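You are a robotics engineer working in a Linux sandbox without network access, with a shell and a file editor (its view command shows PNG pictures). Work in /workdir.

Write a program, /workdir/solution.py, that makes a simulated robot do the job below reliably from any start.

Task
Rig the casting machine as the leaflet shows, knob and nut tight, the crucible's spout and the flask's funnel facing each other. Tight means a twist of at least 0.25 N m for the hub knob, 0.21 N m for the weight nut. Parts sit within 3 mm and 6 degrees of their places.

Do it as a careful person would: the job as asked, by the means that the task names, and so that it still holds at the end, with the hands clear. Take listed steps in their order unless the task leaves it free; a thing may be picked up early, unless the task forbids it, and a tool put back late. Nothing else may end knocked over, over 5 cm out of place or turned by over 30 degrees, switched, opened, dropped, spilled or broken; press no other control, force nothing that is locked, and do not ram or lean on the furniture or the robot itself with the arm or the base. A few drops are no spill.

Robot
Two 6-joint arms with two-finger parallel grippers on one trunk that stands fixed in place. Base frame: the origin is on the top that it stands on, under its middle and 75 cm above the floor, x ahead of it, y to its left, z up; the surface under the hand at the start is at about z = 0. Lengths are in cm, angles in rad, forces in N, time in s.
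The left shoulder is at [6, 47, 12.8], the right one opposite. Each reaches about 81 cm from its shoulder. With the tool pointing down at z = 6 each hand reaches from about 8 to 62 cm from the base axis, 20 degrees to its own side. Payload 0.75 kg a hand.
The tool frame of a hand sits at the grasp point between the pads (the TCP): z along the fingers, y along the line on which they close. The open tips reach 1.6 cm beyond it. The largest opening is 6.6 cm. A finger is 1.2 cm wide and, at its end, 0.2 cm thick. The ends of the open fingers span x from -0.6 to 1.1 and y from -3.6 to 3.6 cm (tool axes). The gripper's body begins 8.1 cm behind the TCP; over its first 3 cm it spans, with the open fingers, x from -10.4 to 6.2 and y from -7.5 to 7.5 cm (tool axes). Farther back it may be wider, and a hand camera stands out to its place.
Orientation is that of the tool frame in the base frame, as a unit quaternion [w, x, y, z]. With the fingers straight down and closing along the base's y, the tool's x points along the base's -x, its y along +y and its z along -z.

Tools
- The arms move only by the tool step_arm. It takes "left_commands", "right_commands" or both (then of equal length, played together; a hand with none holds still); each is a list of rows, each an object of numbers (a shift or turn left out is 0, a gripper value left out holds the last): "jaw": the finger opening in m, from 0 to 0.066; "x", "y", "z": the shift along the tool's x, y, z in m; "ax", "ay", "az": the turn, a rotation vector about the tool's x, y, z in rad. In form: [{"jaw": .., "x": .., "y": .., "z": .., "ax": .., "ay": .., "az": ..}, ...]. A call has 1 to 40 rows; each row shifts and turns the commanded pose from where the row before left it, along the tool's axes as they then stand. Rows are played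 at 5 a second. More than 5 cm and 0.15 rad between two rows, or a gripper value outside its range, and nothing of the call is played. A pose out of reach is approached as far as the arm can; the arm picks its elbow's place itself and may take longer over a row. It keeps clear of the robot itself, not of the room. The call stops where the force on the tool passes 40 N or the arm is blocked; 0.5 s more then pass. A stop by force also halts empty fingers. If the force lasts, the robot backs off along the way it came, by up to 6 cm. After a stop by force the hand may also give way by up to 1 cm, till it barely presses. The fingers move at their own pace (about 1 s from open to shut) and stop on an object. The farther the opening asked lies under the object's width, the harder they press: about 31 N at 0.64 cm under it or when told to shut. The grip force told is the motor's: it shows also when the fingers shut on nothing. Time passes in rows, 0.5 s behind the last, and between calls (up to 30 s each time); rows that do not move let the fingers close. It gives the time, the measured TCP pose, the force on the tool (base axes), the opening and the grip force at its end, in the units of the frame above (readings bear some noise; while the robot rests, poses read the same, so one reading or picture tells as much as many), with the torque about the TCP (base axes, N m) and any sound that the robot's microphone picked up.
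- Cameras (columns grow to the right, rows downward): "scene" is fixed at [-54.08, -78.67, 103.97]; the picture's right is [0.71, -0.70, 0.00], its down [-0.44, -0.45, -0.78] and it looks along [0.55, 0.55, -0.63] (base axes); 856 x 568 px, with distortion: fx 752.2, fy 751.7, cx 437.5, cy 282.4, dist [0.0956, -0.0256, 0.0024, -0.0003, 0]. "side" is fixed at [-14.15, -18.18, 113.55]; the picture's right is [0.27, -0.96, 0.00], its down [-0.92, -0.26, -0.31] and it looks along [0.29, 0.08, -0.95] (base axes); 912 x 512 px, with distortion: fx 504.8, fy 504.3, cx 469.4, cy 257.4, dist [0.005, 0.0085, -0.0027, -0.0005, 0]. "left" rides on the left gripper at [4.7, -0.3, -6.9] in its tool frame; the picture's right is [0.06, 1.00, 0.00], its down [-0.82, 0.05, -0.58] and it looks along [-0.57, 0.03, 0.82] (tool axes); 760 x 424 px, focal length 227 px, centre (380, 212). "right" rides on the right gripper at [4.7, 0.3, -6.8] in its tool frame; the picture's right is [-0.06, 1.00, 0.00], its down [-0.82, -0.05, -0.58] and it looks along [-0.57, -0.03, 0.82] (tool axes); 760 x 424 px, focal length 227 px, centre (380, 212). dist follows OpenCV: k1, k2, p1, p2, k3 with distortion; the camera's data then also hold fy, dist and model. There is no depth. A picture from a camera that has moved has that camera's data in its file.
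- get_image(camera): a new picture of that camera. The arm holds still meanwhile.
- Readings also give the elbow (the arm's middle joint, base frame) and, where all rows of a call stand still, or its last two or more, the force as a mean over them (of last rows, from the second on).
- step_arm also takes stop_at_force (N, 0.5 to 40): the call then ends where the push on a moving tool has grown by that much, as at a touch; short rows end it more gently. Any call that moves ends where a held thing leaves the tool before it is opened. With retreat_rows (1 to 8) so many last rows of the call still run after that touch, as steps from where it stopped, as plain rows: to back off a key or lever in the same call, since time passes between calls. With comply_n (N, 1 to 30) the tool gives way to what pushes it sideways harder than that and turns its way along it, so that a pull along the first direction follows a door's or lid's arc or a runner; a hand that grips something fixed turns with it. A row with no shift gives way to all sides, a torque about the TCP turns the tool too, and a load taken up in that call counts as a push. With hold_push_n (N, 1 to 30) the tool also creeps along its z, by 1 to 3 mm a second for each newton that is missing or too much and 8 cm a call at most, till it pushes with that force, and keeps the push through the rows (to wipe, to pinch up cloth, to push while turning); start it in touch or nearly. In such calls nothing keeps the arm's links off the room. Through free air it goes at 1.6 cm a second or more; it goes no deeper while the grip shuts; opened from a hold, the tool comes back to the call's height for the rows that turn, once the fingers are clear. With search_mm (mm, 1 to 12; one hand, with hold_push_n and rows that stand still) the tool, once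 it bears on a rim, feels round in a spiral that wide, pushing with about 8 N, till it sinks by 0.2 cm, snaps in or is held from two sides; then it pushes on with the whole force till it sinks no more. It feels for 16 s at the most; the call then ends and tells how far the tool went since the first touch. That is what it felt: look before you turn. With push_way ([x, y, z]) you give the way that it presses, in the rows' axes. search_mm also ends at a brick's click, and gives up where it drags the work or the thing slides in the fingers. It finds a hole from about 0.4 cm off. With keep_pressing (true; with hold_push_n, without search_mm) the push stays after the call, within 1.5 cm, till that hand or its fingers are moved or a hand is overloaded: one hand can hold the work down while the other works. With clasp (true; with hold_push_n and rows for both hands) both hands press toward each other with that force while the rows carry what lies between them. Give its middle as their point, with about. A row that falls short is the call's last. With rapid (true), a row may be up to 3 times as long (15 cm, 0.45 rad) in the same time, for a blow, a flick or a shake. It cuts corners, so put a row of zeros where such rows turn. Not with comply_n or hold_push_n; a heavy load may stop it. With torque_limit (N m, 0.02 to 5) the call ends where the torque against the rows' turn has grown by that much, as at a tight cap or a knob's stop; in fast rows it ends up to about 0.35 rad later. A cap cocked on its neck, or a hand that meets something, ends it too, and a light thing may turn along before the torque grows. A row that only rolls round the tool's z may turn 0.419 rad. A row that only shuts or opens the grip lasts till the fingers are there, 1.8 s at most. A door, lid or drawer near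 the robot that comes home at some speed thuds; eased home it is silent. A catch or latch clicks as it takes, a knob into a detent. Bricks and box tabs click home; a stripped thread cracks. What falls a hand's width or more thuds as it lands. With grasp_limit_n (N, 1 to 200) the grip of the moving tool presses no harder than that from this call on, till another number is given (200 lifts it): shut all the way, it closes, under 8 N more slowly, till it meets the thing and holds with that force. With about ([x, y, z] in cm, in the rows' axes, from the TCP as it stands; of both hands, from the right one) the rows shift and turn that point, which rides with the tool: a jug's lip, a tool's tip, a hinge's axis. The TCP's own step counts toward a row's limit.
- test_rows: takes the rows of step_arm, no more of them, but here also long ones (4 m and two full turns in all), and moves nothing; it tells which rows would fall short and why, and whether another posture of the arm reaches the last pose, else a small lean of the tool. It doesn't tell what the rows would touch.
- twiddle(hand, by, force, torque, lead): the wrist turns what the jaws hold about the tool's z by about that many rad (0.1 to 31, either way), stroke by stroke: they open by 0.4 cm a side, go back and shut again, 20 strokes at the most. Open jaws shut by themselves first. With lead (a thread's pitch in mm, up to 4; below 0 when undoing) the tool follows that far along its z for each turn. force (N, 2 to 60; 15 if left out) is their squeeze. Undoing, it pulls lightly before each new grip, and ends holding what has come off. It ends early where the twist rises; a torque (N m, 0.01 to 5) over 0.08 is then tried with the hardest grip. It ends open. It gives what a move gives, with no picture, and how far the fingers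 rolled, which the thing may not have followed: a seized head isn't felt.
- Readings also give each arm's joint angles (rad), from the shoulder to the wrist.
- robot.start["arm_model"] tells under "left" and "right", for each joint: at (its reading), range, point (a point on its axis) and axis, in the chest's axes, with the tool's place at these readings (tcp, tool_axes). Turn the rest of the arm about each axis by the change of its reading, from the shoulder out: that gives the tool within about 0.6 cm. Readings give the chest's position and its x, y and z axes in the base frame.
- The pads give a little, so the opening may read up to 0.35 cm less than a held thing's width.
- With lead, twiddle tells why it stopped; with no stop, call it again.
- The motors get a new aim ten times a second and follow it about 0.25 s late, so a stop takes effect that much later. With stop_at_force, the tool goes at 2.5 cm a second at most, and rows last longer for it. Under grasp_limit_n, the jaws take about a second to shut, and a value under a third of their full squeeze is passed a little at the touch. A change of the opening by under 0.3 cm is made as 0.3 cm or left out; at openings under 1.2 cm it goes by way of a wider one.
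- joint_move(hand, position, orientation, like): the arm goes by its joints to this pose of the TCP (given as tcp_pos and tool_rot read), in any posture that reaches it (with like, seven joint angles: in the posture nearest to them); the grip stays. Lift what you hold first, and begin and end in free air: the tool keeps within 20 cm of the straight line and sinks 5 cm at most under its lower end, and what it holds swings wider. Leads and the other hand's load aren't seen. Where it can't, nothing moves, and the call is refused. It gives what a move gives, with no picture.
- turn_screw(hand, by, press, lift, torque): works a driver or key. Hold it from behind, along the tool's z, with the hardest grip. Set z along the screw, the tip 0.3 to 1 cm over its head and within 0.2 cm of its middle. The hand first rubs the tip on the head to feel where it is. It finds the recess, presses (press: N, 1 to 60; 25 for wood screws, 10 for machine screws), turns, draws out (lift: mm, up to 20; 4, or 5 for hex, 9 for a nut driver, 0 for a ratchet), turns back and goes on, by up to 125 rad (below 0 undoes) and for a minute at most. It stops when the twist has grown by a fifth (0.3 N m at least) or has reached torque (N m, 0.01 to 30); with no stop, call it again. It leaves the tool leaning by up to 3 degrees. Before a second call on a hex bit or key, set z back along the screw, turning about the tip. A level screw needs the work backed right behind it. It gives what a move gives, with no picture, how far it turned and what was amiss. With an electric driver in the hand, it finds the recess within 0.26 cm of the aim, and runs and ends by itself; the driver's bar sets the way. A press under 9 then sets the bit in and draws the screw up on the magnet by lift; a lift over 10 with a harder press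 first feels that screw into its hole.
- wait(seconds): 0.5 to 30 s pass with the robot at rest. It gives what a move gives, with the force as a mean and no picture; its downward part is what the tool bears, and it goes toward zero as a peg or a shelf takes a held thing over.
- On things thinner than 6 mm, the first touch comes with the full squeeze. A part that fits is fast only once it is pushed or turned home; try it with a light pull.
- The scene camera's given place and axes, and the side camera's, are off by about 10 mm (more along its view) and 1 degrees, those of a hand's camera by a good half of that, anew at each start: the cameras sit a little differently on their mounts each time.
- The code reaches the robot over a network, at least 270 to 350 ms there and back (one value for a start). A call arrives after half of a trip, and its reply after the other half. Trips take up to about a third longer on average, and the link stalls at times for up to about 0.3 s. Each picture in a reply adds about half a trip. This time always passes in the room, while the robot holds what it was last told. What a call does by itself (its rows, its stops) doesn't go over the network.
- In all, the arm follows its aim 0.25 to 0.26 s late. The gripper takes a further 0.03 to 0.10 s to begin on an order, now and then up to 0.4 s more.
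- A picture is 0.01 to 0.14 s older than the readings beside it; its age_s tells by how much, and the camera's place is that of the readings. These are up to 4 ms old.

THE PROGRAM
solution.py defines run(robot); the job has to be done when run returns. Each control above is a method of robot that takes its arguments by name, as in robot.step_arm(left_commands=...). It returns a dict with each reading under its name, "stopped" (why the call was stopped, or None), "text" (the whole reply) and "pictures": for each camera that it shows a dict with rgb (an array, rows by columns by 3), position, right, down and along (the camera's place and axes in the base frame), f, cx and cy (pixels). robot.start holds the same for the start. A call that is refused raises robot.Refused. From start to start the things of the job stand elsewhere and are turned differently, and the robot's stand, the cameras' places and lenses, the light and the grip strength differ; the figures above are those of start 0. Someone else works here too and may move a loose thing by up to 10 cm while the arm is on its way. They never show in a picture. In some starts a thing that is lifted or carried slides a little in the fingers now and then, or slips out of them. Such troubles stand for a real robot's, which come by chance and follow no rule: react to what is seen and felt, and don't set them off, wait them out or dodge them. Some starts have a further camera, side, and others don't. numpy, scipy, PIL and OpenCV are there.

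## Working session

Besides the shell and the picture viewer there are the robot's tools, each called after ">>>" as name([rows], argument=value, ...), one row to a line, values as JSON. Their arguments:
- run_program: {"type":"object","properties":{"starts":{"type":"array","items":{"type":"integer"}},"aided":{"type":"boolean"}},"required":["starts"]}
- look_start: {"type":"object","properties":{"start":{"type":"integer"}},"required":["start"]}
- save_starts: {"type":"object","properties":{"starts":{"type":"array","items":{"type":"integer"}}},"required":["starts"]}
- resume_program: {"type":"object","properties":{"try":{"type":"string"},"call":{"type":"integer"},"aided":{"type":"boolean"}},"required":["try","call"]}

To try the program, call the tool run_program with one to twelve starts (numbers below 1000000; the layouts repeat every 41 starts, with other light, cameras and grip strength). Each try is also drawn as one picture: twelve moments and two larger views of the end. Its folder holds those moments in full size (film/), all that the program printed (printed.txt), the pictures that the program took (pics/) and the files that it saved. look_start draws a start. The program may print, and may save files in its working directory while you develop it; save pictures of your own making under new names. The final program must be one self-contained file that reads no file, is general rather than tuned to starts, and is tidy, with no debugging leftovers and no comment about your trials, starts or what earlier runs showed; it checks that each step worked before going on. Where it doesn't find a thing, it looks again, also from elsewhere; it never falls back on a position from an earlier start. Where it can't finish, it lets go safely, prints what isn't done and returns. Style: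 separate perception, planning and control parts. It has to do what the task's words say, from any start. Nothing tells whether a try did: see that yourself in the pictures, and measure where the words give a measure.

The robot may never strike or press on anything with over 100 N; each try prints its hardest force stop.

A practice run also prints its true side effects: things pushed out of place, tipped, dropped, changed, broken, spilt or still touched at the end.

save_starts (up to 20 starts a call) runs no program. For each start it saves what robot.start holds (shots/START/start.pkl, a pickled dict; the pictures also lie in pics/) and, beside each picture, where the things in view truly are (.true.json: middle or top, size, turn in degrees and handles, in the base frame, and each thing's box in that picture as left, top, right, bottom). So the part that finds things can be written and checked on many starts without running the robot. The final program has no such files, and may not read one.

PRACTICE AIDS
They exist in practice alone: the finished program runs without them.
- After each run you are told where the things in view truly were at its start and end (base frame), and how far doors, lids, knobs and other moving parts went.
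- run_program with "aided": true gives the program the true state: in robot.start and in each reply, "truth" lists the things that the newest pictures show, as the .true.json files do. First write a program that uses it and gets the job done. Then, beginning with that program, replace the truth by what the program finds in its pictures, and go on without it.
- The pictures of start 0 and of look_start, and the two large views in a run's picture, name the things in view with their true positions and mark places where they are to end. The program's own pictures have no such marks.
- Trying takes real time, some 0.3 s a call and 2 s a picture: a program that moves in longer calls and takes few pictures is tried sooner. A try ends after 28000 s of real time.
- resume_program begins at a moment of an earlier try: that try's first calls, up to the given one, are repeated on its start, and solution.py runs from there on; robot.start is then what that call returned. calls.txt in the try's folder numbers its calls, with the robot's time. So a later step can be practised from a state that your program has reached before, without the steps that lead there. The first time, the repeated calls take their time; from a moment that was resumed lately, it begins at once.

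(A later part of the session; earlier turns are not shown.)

View /tmp/m.png

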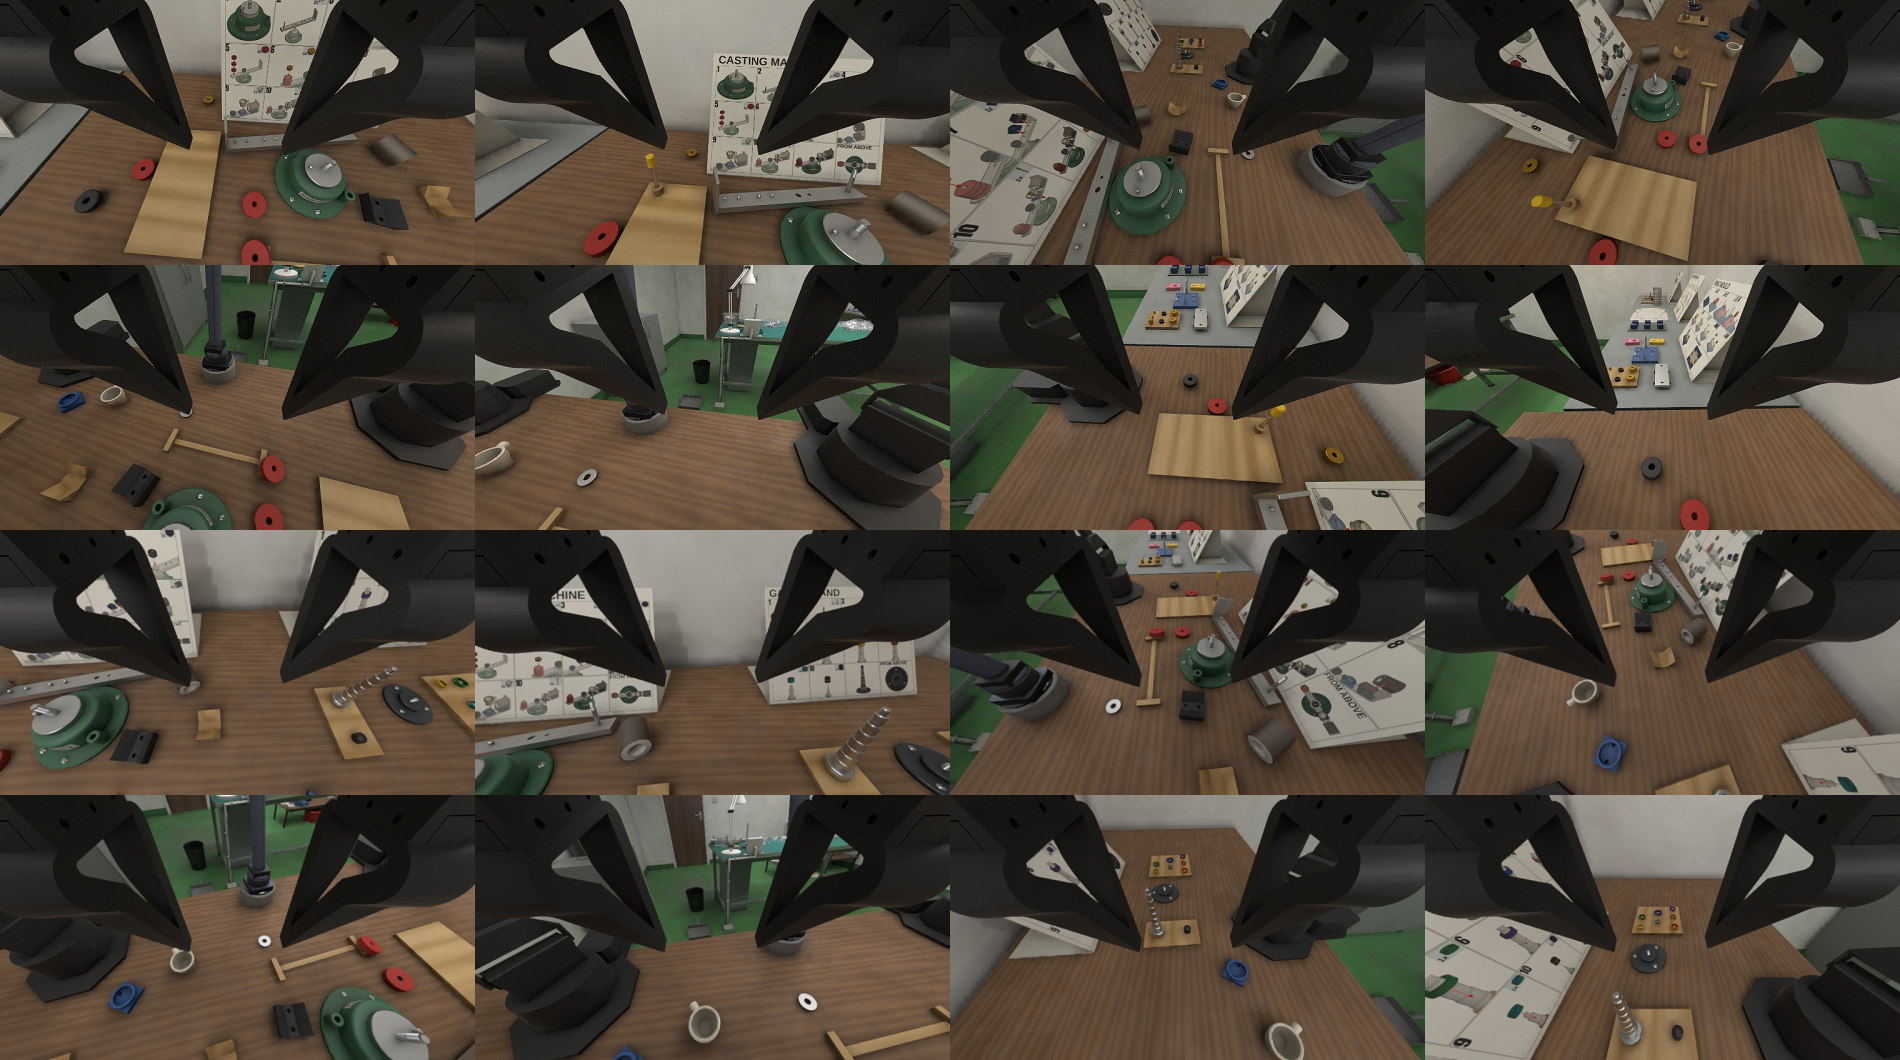

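```bash
cd /workdir && ls && wc -l src/*.py
```

```text
alltruth.py
an1.py
an2.py
an3.py
an3b.py
build.py
cal0.py
cal1.py
cal2.py
cal3.py
crop.py
dbg.py
dims.py
dump.py
kin.py
lib.py
mont.py
multifit.py
parts0.py
pics
py
runs
shots
solution.py
src
start0
t1.py
t2.py
t3.py
x1.py
x2.py
x3.py
x_log.py
xlib.py
   82 src/a_head.py
  109 src/b_shape.py
  128 src/c_models.py
  166 src/d_view.py
   73 src/k_kinematics.py
   97 src/p_arm.py
  655 total
```

```bash
cd /workdir && cat src/a_head.py src/b_shape.py src/c_models.py
```

```text
"""Rigs the centrifugal casting machine as its leaflet shows.

Lengths are in cm, angles in rad unless a name says otherwise; a pose is a 4 x 4 matrix.
"""
import cv2
import numpy as np
from scipy.spatial import ConvexHull
from scipy.spatial.transform import Rotation

cv2.setNumThreads(1)


# ======================================================================================
# Geometry
# ======================================================================================

X, Y, Z = np.eye(3)
FINGERS_DOWN = np.diag([-1.0, 1.0, -1.0])


def unit(v):
    v = np.asarray(v, float)
    return v / np.maximum(np.linalg.norm(v, axis=-1, keepdims=True), 1e-12)


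def wrap(angle):
    return (angle + np.pi) % (2 * np.pi) - np.pi


def turn(rotvec):
    return cv2.Rodrigues(np.asarray(rotvec, float))[0]


def rotvec_of(matrix):
    return Rotation.from_matrix(matrix[:3, :3]).as_rotvec()


def pose(position=(0, 0, 0), rotation=None):
    out = np.eye(4)
    out[:3, 3] = position
    if rotation is not None:
        out[:3, :3] = rotation
    return out


def inverse(t):
    return pose(-t[:3, :3].T @ t[:3, 3], t[:3, :3].T)


def apply(t, points):
    return np.asarray(points, float) @ t[:3, :3].T + t[:3, 3]


def shifted(t, shift):
    return pose(t[:3, 3] + shift, t[:3, :3])


def swing(a, b):
    """The least rotation that takes direction a to direction b, as a rotation vector."""
    axis = np.cross(unit(a), unit(b))
    angle = np.arctan2(np.linalg.norm(axis), unit(a) @ unit(b))
    if np.linalg.norm(axis) < 1e-9:
        axis = np.cross(a, X if abs(unit(a)[0]) < 0.9 else Y)
    return unit(axis) * angle


def angle_between(a, b):
    return float(np.linalg.norm(swing(a, b)))


def heading(v):
    return float(np.arctan2(v[1], v[0]))


def tool_pose(position, yaw, lean=(0, 0, 0)):
    """Fingers down, turned by yaw about the vertical and then leaned by a rotation vector."""
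    return pose(position, turn(lean) @ turn(yaw * Z) @ FINGERS_DOWN)


def yaw_and_lean(tool):
    lean = swing(-Z, tool[:3, 2])
    return heading(turn(-lean) @ -tool[:3, 0]), lean


class Shape:
    """A rigid body: convex solids with hollows, and the edges that a camera may see of it."""

    SIDES = 24

    def __init__(self, spacing=0.1):
        self.spacing = spacing
        self.solids, self.hulls, self.cones = [], [], []
        self.points, self.tangents = np.zeros((0, 3)), np.zeros((0, 3))

    def line(self, a, b):
        a, b = np.array(a, float), np.array(b, float)
        count = max(2, int(round(np.linalg.norm(b - a) / self.spacing)))
        self.add_edge(a + np.outer((np.arange(count) + 0.5) / count, b - a), np.tile(unit(b - a), (count, 1)))

    def loop(self, corners):
        for a, b in zip(corners, np.roll(corners, -1, axis=0)):
            self.line(a, b)

    def box_edges(self, near, far):
        self.loop(near)
        self.loop(far)
        for a, b in zip(near, far):
            self.line(a, b)

    def circle(self, radius, z, frame=np.eye(4)):
        count = max(16, int(2 * np.pi * radius / self.spacing))
        a = np.arange(count) * 2 * np.pi / count
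        self.add_edge(apply(frame, np.c_[radius * np.cos(a), radius * np.sin(a), np.full(count, z)]),
                      np.c_[-np.sin(a), np.cos(a), np.zeros(count)] @ frame[:3, :3].T)

    def add_edge(self, points, tangents):
        self.points, self.tangents = np.vstack([self.points, points]), np.vstack([self.tangents, tangents])

    def turned(self, profile, frame=np.eye(4), outer=False):
        """The corners of a polyhedron that stands for a turned profile of (radius, z)."""
        a = np.arange(self.SIDES) * 2 * np.pi / self.SIDES
        grow = 1 / np.cos(np.pi / self.SIDES) if outer else 1
        return apply(frame, np.vstack([np.c_[grow * r * np.cos(a), grow * r * np.sin(a), np.full(a.size, z)]
                                       for r, z in profile]))

    def lathe(self, profile, frame=np.eye(4), rims=(), limbs=(), hollows=()):
        """A turned solid; rims and limbs number the profile's corners and sides that show as edges."""
        self.solid(self.turned(profile, frame), hollows)
        for i in rims:
            self.circle(*profile[i], frame)
        self.cones += [(frame, profile[i], profile[i + 1]) for i in limbs]

    def bore(self, radius, z0, z1, frame=np.eye(4)):
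        return self.turned([(radius, z0 - 0.01), (radius, z1 + 0.01)], frame, outer=True)

    def block(self, low, high, hollows=()):
        """A box; gives its bottom corners and its top corners."""
        foot = np.array([[low[0], low[1]], [high[0], low[1]], [high[0], high[1]], [low[0], high[1]]], float)
        bottom, top = np.c_[foot, np.full(4, low[2])], np.c_[foot, np.full(4, high[2])]
        self.solid(np.vstack([bottom, top]), hollows)
        return bottom, top

    def solid(self, corners, hollows=()):
        middle = (corners.min(axis=0) + corners.max(axis=0)) / 2
        radius = np.linalg.norm(corners - middle, axis=1).max()
        self.solids.append((middle, radius, self.faces(corners), [self.faces(h) for h in hollows]))
        self.hulls.append(corners)

    @staticmethod
    def faces(corners):
        return np.unique(ConvexHull(corners).equations.round(5), axis=0).astype(np.float32)

    def edges(self, eye):
        """Points on the edges and on the limbs as seen from eye, with their directions."""
        points, tangents = [self.points], [self.tangents]
        for frame, (r0, z0), (r1, z1) in self.cones:
            e = apply(inverse(frame), eye)
            ratio = (r0 + (r1 - r0) * (e[2] - z0) / (z1 - z0)) / max(np.hypot(e[0], e[1]), 1e-6)
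            if abs(ratio) < 1:
                count = max(2, int(abs(z1 - z0) / self.spacing))
                for a in heading(e) + np.array([-1, 1]) * np.arccos(ratio):
                    p, q = apply(frame, [[r * np.cos(a), r * np.sin(a), z] for r, z in ((r0, z0), (r1, z1))])
                    points.append(p + np.outer((np.arange(count) + 0.5) / count, q - p))
                    tangents.append(np.tile(unit(q - p), (count, 1)))
        return np.vstack(points), np.vstack(tangents)

    def hides(self, eye, points, least=0.04):
        """Which of the points this body hides from eye (all in the body's own frame)."""
        rays = (points - eye).astype(np.float32)
        length = np.linalg.norm(rays, axis=1)
        hidden = np.zeros(len(points), bool)
        for middle, radius, faces, hollows in self.solids:
            to = middle - eye
            along = np.clip(rays @ to / length, 0, length)
            near = np.flatnonzero(~hidden & (to @ to - 2 * along * (rays @ to) / length + along ** 2 < radius ** 2))
            if near.size:
                enter, leave = self.span(faces, eye, rays[near], 0.0, 1.0)
                inside = np.maximum(leave - enter, 0)
                for hollow in hollows:
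                    a, b = self.span(hollow, eye, rays[near], enter, leave)
                    inside -= np.maximum(b - a, 0)
                hidden[near] = inside * length[near] > least
        return hidden

    @staticmethod
    def span(faces, eye, rays, enter, leave):
        rate = rays @ faces[:, :3].T
        rate[np.abs(rate) < 1e-9] = 1e-9
        at = -(faces[:, :3] @ eye.astype(np.float32) + faces[:, 3]) / rate
        return (np.maximum(np.where(rate < 0, at, -np.inf).max(axis=1), enter),
                np.minimum(np.where(rate > 0, at, np.inf).min(axis=1), leave))


# ======================================================================================
# What the things look like
#
# Each body's origin is the middle of its underside. The machine's x axis runs from the
# spindle toward the flask, and every part's x axis lies that way once it is mounted.
# ======================================================================================

HUB_TOP, SPINDLE_TOP = 6.05, 9.6
SOCKET, SOCKET_TOP = np.array([5.19, -3.65]), 3.55
BAR_THICKNESS, BAR_BALANCE, DRIVE_PIN = 1.2, 3.0, -2.5
STUD, STUD_TOP = -11.5, 6.8
CARRIAGE_AT, CRADLE_AT, PLATE_AT, PIN_SPREAD = 7.2, 14.2, 17.3, 1.4
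ALONG_X = turn(Y * np.pi / 2)


def base_shape():
    s = Shape(0.2)
    s.lathe([(7.6, 0), (7.6, 0.58)], rims=(0, 1))
    s.lathe([(5.04, 0.58), (4.86, 4.0), (4.5, 4.7), (3.8, 5.0)], limbs=(0,))
    s.lathe([(3.18, 5.0), (3.18, HUB_TOP)], rims=(1,))
    s.lathe([(0.49, HUB_TOP), (0.49, SPINDLE_TOP - 0.1), (0.39, SPINDLE_TOP)], rims=(2,), limbs=(0,))
    s.lathe([(0.27, HUB_TOP), (0.27, 7.0)], pose([DRIVE_PIN, 0, 0]), rims=(0,), limbs=(0,))
    socket = pose([*SOCKET, 0])
    s.lathe([(0.9, 0.58), (0.9, SOCKET_TOP)], socket, rims=(1,), limbs=(0,), hollows=[s.bore(0.475, 1, SOCKET_TOP, socket)])
    s.circle(0.475, SOCKET_TOP, socket)
    for angle in np.radians([-90, -135, 135, 45]):
        s.circle(0.42, 0.78, pose([6.5 * np.cos(angle), 6.5 * np.sin(angle), 0]))
    return s


def bar_shape():
    s, t, drive = Shape(0.2), BAR_THICKNESS, pose([DRIVE_PIN, 0, 0])
    _, top = s.block((-14.2, -1.81, 0), (PLATE_AT + 0.5, 1.81, t), [s.bore(0.51, 0, t), s.bore(0.31, 0, t, drive)])
    for i in (0, 2, 3):
        s.line(top[i], top[(i + 1) % 4])
    s.circle(0.51, t)
    s.circle(0.31, t, drive)
    bottom, top = s.block((PLATE_AT - 0.03, -2.68, t), (PLATE_AT + 0.48, 2.68, 7.37))
    s.loop(top)
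    for a, b in zip(bottom, top):
        s.line(a, b)
    s.lathe([(0.39, t), (0.39, STUD_TOP - 0.08), (0.31, STUD_TOP)], pose([STUD, 0, 0]), rims=(0, 2), limbs=(0,))
    for x in np.add.outer([CARRIAGE_AT, CRADLE_AT], [-PIN_SPREAD, PIN_SPREAD]).flat:
        s.lathe([(0.285, t), (0.285, t + 0.8)], pose([x, 0, 0]), rims=(0,), limbs=(0,))
    return s


def ring_shape(profile, hole, rims, limbs=(0,), boss=None):
    s, height = Shape(), profile[-1][1]
    s.lathe(profile, rims=rims, limbs=limbs, hollows=[s.bore(hole, 0, height)])
    s.circle(hole, height)
    if boss:
        s.lathe([(boss, 0), (boss, profile[0][1])], rims=(0,), limbs=(0,), hollows=[s.bore(hole, 0, height)])
    return s


def carriage_shape():
    s, holes = Shape(), [pose([x, 0, 0]) for x in (-PIN_SPREAD, PIN_SPREAD)]
    bottom, top = s.block((-2.4, -2.4, 0), (2.4, 2.4, 0.9), [s.bore(0.35, 0, 0.9, hole) for hole in holes])
    s.box_edges(bottom, top)
    for hole in holes:
        s.circle(0.35, 0.9, hole)
    s.lathe([(2.22, 0.9), (2.22, 1.77), (2.19, 1.8)], rims=(1,), limbs=(0,), hollows=[s.bore(1.8, 0.9, 1.8)])
    s.circle(1.8, 1.8)
    return s


def cradle_shape():
    s, holes = Shape(), [pose([x, 0, 0]) for x in (-PIN_SPREAD, PIN_SPREAD)]
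    s.block((-2.4, -2.6, 0), (2.4, 2.6, 0.9), [s.bore(0.355, 0, 0.9, hole) for hole in holes])
    for hole in holes:
        s.circle(0.355, 0.9, hole)
    section = np.array([(-2.6, 0), (-2.6, 2.7), (-0.82, 0.9), (0.82, 0.9), (2.6, 2.7), (2.6, 0)])
    for way in (-1, 1):
        s.solid(np.array([(x, way * y, z) for x in (-2.4, 2.4) for y, z in ((0.82, 0.9), (2.6, 0.9), (2.6, 2.7))]))
    s.box_edges(np.c_[np.full(6, -2.4), section], np.c_[np.full(6, 2.4), section])
    return s


def flask_shape():
    s = Shape()
    s.lathe([(2.49, -2.745), (2.49, 2.745)], pose([0, 0, 2.5], ALONG_X), rims=(0, 1), limbs=(0,))
    return s


def crucible_shape():
    s = Shape()
    well = [s.turned([(1.28, 0.68), (2.04, 3.71)], outer=True)]
    s.lathe([(1.57, 0), (1.9, 2.5)], rims=(0,), limbs=(0,), hollows=well)
    s.lathe([(1.9, 2.5), (2.43, 3.67), (2.35, 3.7)], rims=(1,), hollows=well)
    s.circle(2.03, 3.7)
    s.circle(1.28, 0.68)
    s.lathe([(0.69, 2.3), (0.69, 3.82)], pose([0, 0, 2.82], ALONG_X), rims=(1,), limbs=(0,))
    return s


def rod_shape():
    s = Shape()
    s.lathe([(0.7, 7.7), (0.7, 9.82), (0.55, 10)], rims=(0, 1), limbs=(0,))
    s.lathe([(0.4, 0), (0.4, 7.7)], limbs=(0,))
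    return s


def finger_edges(gap):
    """The fingers' sharp outline, in the tool's frame."""
    s = Shape()
    for way in (-1, 1):
        front, back, outer, heel, shin = ([x, way * (gap / 2 + y), z] for x, y, z in (
            (0.865, 0, 1.6), (-0.105, 0, 1.6), (0.865, 0.13, 1.6), (-2.66, 0.72, -5.4), (1.78, 2.225, -3.0)))
        s.line(front, back)
        s.line(back, heel)
        s.line(outer, shin)
    return s


def finger_solids(gap):
    """The fingers, a little enlarged, as far as they block the hand camera's view."""
    blade = [(0.95, -0.06, 1.68), (-0.19, -0.06, 1.68), (0.95, 0.2, 1.68), (-0.19, 0.2, 1.68),
             (-2.76, 0.62, -5.4), (2.3, 0.5, -5.4), (2.4, 3.4, -5.4), (-2.76, 3.4, -5.4)]
    root = [(x, y, z) for y in (0.55, 3.4) for x, z in ((0.4, -3), (1.9, -3.2), (2.5, -3.8), (2.8, -4.6), (2.8, -9),
                                                        (-2.8, -9), (-2.8, -5.5))]
    s = Shape()
    for way in (-1, 1):
        for corners in (blade, root):
            s.solid((np.array(corners) + [0, gap / 2, 0]) * [1, way, 1])
    return s
```

```bash
cd /workdir && cat src/d_view.py src/k_kinematics.py src/p_arm.py
```

```text
# ======================================================================================
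# Perception
# ======================================================================================

class View:
    """A hand camera's picture, and the pose that the camera is believed to have had."""

    def __init__(self, picture, camera=None):
        self.rgb = np.ascontiguousarray(picture["rgb"])
        self.f, self.centre = picture["f"], np.array([picture["cx"], picture["cy"]]) - 0.5
        axes = np.column_stack([picture["right"], picture["down"], picture["along"]])
        self.camera = pose(picture["position"], Rotation.from_matrix(axes).as_matrix()) if camera is None else camera
        self.size = np.array(self.rgb.shape[1::-1])
        self.tone = cv2.GaussianBlur((self.rgb.astype(np.float32) / 255) ** 2, (0, 0), 0.6)
        self.blockers = []

    def project(self, local):
        return self.centre + self.f * local[..., :2] / np.maximum(local[..., 2:], 1e-3)

    def pixel(self, points):
        return self.project(apply(inverse(self.camera), points))

    def inside(self, pixels, margin=2):
        return np.all((pixels >= margin) & (pixels <= self.size - 1 - margin), axis=-1)

    def rays(self, pixels):
        pixels = np.asarray(pixels, float)
        local = np.concatenate([(pixels - self.centre) / self.f, np.ones(pixels.shape[:-1] + (1,))], axis=-1)
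        return local @ self.camera[:3, :3].T

    def on_level(self, pixels, z):
        rays = self.rays(pixels)
        return self.camera[:3, 3] + rays * (z - self.camera[2, 3]) / np.minimum(rays[..., 2:], -1e-3)

    def sample(self, image, pixels):
        pixels = pixels.astype(np.float32)
        return cv2.remap(image, pixels[..., 0], pixels[..., 1], cv2.INTER_LINEAR, borderMode=cv2.BORDER_REPLICATE)

    def hidden(self, points, others=(), least=0.04):
        """Which points (base frame) lie behind the fingers or one of the other (shape, pose)."""
        hidden = np.zeros(len(points), bool)
        for shape, where in list(self.blockers) + list(others):
            back = inverse(where)
            open_ = np.flatnonzero(~hidden)
            hidden[open_] = shape.hides(apply(back, self.camera[:3, 3]), apply(back, points[open_]), least)
        return hidden

    def outline(self, shape, where, others=(), pitch=2.0):
        """The visible edge points of a body and their directions, in its own frame, about pitch pixels apart."""
        local = inverse(self.camera) @ where
        points, tangents = shape.edges(inverse(local)[:3, 3])
        seen = apply(local, points)
        pixels = self.project(seen)
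        stride = np.linalg.norm(self.project(seen + shape.spacing * tangents @ local[:3, :3].T) - pixels, axis=1)
        count = np.floor(np.cumsum(np.minimum(stride / pitch, 1)))
        keep = (np.diff(count, prepend=-1) > 0) & (seen[:, 2] > 1) & self.inside(pixels)
        points, tangents = points[keep], tangents[keep]
        keep = ~self.hidden(apply(where, points), [(shape, where)] + list(others))
        return points[keep], tangents[keep]

    def normals(self, local, points, tangents):
        """Pixels of edge points and the edges' normals there, for a body at local in the camera's frame."""
        seen = apply(local, points)
        pixels = self.project(seen)
        along = unit(self.project(seen + 0.01 * tangents @ local[:3, :3].T) - pixels)
        return pixels, np.c_[-along[:, 1], along[:, 0]]

    def crossings(self, pixels, normals, reach, count=3):
        """The strongest edges along each normal: their offsets in pixels and their strengths."""
        offsets = np.arange(-reach - 1.5, reach + 1.6, 0.5)
        line = pixels[:, None] + offsets[None, :, None] * normals[:, None]
        side = np.c_[normals[:, 1], -normals[:, 0]][:, None]
        tone = sum(self.sample(self.tone, line + s * side) for s in (-1, 0, 1)) / 3
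        change = tone[:, 2:] - tone[:, :-2]
        grey = change.mean(axis=2)
        slope = np.sqrt(grey ** 2 + 3 * ((change - grey[..., None]) ** 2).sum(axis=2))
        before, at, after = slope[:, :-2], slope[:, 1:-1], slope[:, 2:]
        strength = np.where((at >= before) & (at > after), at, 0) / (2 * tone[:, 2:-2].mean(axis=2) + 0.02)
        place = offsets[2:-2] + 0.25 * (before - after) / np.minimum(before - 2 * at + after, -1e-6)
        best = np.argsort(-strength, axis=1)[:, :count]
        return np.take_along_axis(place, best, 1), np.take_along_axis(strength, best, 1)


class Fit:
    """A body's pose as found in a picture.

    support is the share of its visible outline that lies on an edge, count the number of outline
    points, and spread the covariance of (shift, turn about the body's origin) in the base frame's axes.
    """

    def __init__(self, where, support=0.0, count=0, spread=np.eye(6)):
        self.pose, self.support, self.count, self.spread = where, support, count, spread

    def doubt(self, point=(0, 0, 0)):
        """The standard error of a point of the body, across the vertical."""
        lever = self.pose[:3, :3] @ np.asarray(point, float)
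        jacobian = np.c_[np.eye(3), np.cross(np.eye(3), lever).T]
        return float(np.sqrt(np.trace((jacobian @ self.spread @ jacobian.T)[:2, :2])))


def nudged(where, change):
    return pose(where[:3, 3] + change[:3], turn(change[3:]) @ where[:3, :3])


def difference(a, b):
    return np.r_[a[:3, 3] - b[:3, 3], rotvec_of(a[:3, :3] @ b[:3, :3].T)]


def edge_terms(view, where, points, normals, pixels, offsets, strengths, width):
    """Residuals, weights and Jacobian of outline points against their likeliest edges."""
    turned = points @ where[:3, :3].T
    seen = apply(inverse(view.camera), turned + where[:3, 3])
    moved = np.sum((view.project(seen) - pixels) * normals, axis=1)
    gaps = offsets - moved[:, None]
    merit = strengths ** 2 / (strengths ** 2 + 0.06 ** 2) / (1 + (gaps / width) ** 2) ** 2
    merit *= np.sqrt(strengths / (strengths.max(axis=1, keepdims=True) + 1e-6))
    pick = np.argmax(merit, axis=1)[:, None]
    gradient = view.f / seen[:, 2:] * np.c_[normals, -np.sum(normals * seen[:, :2], axis=1) / seen[:, 2]]
    gradient = gradient @ view.camera[:3, :3].T
    return (np.take_along_axis(gaps, pick, 1)[:, 0], np.take_along_axis(merit, pick, 1)[:, 0],
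            np.c_[gradient, np.cross(turned, gradient)])


def fit_edges(view, shape, guess, sigma, others=(), reaches=(6, 3, 2), prior=None):
    """Refines a body's pose until its outline lies on the picture's edges.

    sigma holds the standard errors of the prior pose (the guess, if none is given): three shifts, three turns.
    """
    where, prior = guess, guess if prior is None else prior
    pull = np.diag(1 / np.asarray(sigma, float) ** 2) if np.ndim(sigma) == 1 else np.linalg.inv(sigma)
    for reach in reaches:
        points, tangents = view.outline(shape, where, others)
        if len(points) < 12:
            return Fit(guess)
        pixels, normals = view.normals(inverse(view.camera) @ where, points, tangents)
        offsets, strengths = view.crossings(pixels, normals, reach)
        for width in np.geomspace(reach * 0.8, max(0.3 * reach, 0.7), 5):
            gaps, weights, jacobian = edge_terms(view, where, points, normals, pixels, offsets, strengths, width)
            weighted = jacobian.T * (weights / width ** 2)
            information = weighted @ jacobian + pull
            where = nudged(where, np.linalg.solve(information, weighted @ gaps + pull @ difference(prior, where)))
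    gaps, weights, _ = edge_terms(view, where, points, normals, pixels, offsets, strengths, 1.2)
    return Fit(where, float(weights.mean()), len(points), np.linalg.inv(information))


def slide_search(view, shape, guess, reach, others=()):
    """Slides a body across the picture by up to reach pixels, to where its outline meets the most edges."""
    points, tangents = view.outline(shape, guess, others, pitch=3.0)
    if len(points) < 12:
        return guess, 0.0
    thin = slice(None, None, len(points) // 250 + 1)
    local = inverse(view.camera) @ guess
    pixels, normals = view.normals(local, points[thin], tangents[thin])
    depth = apply(local, points[thin])[:, 2]
    steps = np.arange(-reach, reach + 0.1, 1.5)
    shifts = np.stack(np.meshgrid(steps, steps), axis=-1).reshape(-1, 2)
    at = pixels[:, None] + shifts[None] * (np.median(depth) / depth)[:, None, None]
    ahead, behind = (view.sample(view.tone, at + s * normals[:, None]) for s in (1.2, -1.2))
    change = (ahead - behind) / ((ahead + behind).mean(axis=2, keepdims=True) + 0.02)
    grey = change.mean(axis=2)
    power = grey ** 2 + 3 * ((change - grey[..., None]) ** 2).sum(axis=2)
    score = (power / (power + 0.2 ** 2)).mean(axis=0)
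    best = np.argmax(score)
    return shifted(guess, view.camera[:3, :2] @ shifts[best] * np.median(depth) / view.f), float(score[best])


class Kinematics:
    """One arm's chain of six turning joints, from the model that the robot gives."""

    JOINTS = [0, 1, 3, 4, 5, 6]
    STRETCH = 59.6
    FOLD = 17.0
    ROLL = np.radians(168)

    def __init__(self, start, side):
        model = start["arm_model"][side]
        chest = pose(start["chest position"], np.array(start["chest axes"]).T)
        self.rest = np.array(model["at"])[self.JOINTS]
        self.points = apply(chest, np.array(model["point"])[self.JOINTS])
        self.axes = unit(np.array(model["axis"])[self.JOINTS] @ chest[:3, :3].T)
        self.tool = chest @ pose(model["tcp"], Rotation.from_matrix(np.array(model["tool_axes"]).T).as_matrix())
        self.shoulder = self.points[1]
        self.hand_length = np.linalg.norm(self.points[4] - self.tool[:3, 3])

    def forward(self, q):
        """The tool's pose and the Jacobian at joint angles q."""
        t = np.eye(4)
        axes, points = [], []
        for axis, point, change in zip(self.axes, self.points, q - self.rest):
            axes.append(t[:3, :3] @ axis)
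            points.append(apply(t, point))
            r = turn(axis * change)
            t = t @ pose(point - r @ point, r)
        t = t @ self.tool
        return t, np.vstack([np.cross(axes, t[:3, 3] - np.array(points)).T, np.array(axes).T])

    def solve(self, goal, q):
        """Joint angles for a tool pose, starting from the nearby posture q."""
        q = np.array(q, float)
        for _ in range(25):
            t, jacobian = self.forward(q)
            error = np.r_[goal[:3, 3] - t[:3, 3], rotvec_of(goal[:3, :3] @ t[:3, :3].T)]
            if np.abs(error).max() < 1e-5:
                break
            q += np.clip(np.linalg.solve(jacobian.T @ jacobian + 1e-6 * np.eye(6), jacobian.T @ error), -0.2, 0.2)
        return q

    def wrist(self, tool):
        return tool[:3, 3] - self.hand_length * tool[:3, 2]

    def stretch(self, tool):
        return float(np.linalg.norm(self.wrist(tool) - self.shoulder))

    def bearing(self, tool):
        return heading(self.wrist(tool) - self.shoulder)

    def roll(self, tool):
        """How far the tool is turned from the arm's own plane."""
        return wrap(yaw_and_lean(tool)[0] - self.bearing(tool))

    def reaches(self, tool, margin=0.0):
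        out = np.linalg.norm((self.wrist(tool) - self.shoulder)[:2])
        return (self.stretch(tool) <= self.STRETCH - margin and out >= self.FOLD + margin
                and abs(self.roll(tool)) <= self.ROLL - 0.05 * margin)

    def path(self, start, goal, step, step_angle):
        """Poses along the straight line, with the wrist rolling the way that its range allows."""
        lean0, lean1 = yaw_and_lean(start)[1], yaw_and_lean(goal)[1]
        roll0, roll1 = self.roll(start), self.roll(goal)
        swept = abs(roll1 - roll0 + wrap(self.bearing(goal) - self.bearing(start))) + np.linalg.norm(lean1 - lean0)
        count = int(max(1, np.ceil(np.linalg.norm(goal[:3, 3] - start[:3, 3]) / step), np.ceil(swept / step_angle)))
        poses = []
        for s in np.arange(1, count + 1) / count:
            position, lean = (1 - s) * start[:3, 3] + s * goal[:3, 3], (1 - s) * lean0 + s * lean1
            bearing = self.bearing(tool_pose(position, 0, lean))
            poses.append(tool_pose(position, bearing + (1 - s) * roll0 + s * roll1, lean))
        return poses


# ======================================================================================
# Control
# ======================================================================================

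class Blocked(Exception):
    """A move could not be made, or was stopped."""


class Arm:
    """Moves one arm, making up for the sag and the friction of its soft joints.

    Each joint trails its aim by an amount that depends on the way it last moved, so the
    aim is led by that amount.
    """

    OPEN = 6.6

    def __init__(self, robot, side):
        self.robot, self.side = robot, side
        self.model = self.kin = Kinematics(robot.start, side)
        self.friction = np.ones(6)
        self.read(robot.start)
        self.aim = self.q + np.mean(self.lag(self.q), axis=0)

    def read(self, reply):
        self.reply = reply
        self.q = np.array(reply[self.side + "_joint angles"])[Kinematics.JOINTS]
        self.tool = self.kin.forward(self.q)[0]
        self.gap = reply[self.side + "_finger_gap"]
        self.grip = reply[self.side + "_finger_force"]
        self.force = np.array(reply[self.side + "_contact_force"])
        self.torque = np.array(reply[self.side + "_ft_torque"])

    def lag(self, q):
        """How far each joint's aim leads its angle while it turns backward, and forward."""
        load = np.clip(q[1] + 0.15, -0.3, 0.6)
        sag = np.array([0, -13 - 11 * load, -7, 0, -3, 0]) * 1e-3
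        half = np.array([5.2, 7.5 + 9 * load, 7.8, 2.2, 2.0, 6.0]) * 1e-3 * self.friction
        return sag - half, sag + half

    def rows_along(self, poses):
        """Rows that lead the joints through the poses, the last aim, and the joints' last ways."""
        q, lead = self.q, self.aim - self.q
        before = self.model.forward(self.aim)[0]
        rows = []
        for t in poses:
            following = self.kin.solve(t, q)
            way = np.sign(following - q) * (np.abs(following - q) > 3e-4 / len(poses))
            low, high = self.lag(following)
            lead = np.where(way > 0, high, np.where(way < 0, low, np.clip(lead, low, high)))
            q = following
            after = self.model.forward(q + lead)[0]
            rows += self.rows(inverse(before) @ after)
            before = after
        return rows, q + lead, way

    @staticmethod
    def rows(step):
        """A step in the tool's frame as rows that are short enough."""
        shift, rotvec = step[:3, 3], rotvec_of(step)
        count = int(max(np.linalg.norm(shift) / 4.8, np.linalg.norm(rotvec) / 0.145)) + 1
        return [dict(zip(("x", "y", "z", "ax", "ay", "az"),
                         map(float, np.r_[turn(-rotvec * i / count) @ shift / 100, rotvec] / count)))
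                for i in range(count)]

    def play(self, rows, **options):
        """Plays rows as they are; tells whether all of them were played."""
        self.read(self.robot.step_arm(**{self.side + "_commands": rows}, **options))
        whole = not self.reply["stopped"] and "out of reach" not in self.reply["text"]
        if not whole:
            self.aim = self.q.copy()
        return whole

    def follow(self, poses, gap=None, rest=0, free=True, **options):
        """Leads the tool through poses; tells whether it got through."""
        rows, aim, way = self.rows_along(poses)
        if gap is not None:
            rows[0]["jaw"] = float(gap) / 100
        before, rows = self.q, rows + [{"x": 0.0}] * rest
        if not all(self.play(rows[first:first + 40], **options) for first in range(0, len(rows), 40)):
            return False
        self.aim = aim
        if free:
            low, high = self.lag(self.q)
            moved = way * (self.q - before) > 1e-3 if len(poses) < 3 else way != 0
            lead = np.clip(aim - self.q, low, high)
            self.aim = self.q + np.where(moved, np.where(way > 0, high, low), lead)
        return True

    def move(self, goal, step=3.0, **options):
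        """Moves the tool along a straight line, at step cm a row."""
        if not self.kin.reaches(goal, -0.4):
            raise Blocked("the %s arm does not reach" % self.side)
        if not self.follow(self.kin.path(self.tool, goal, step, 0.105), **options):
            raise Blocked("the %s arm was held up" % self.side)
```

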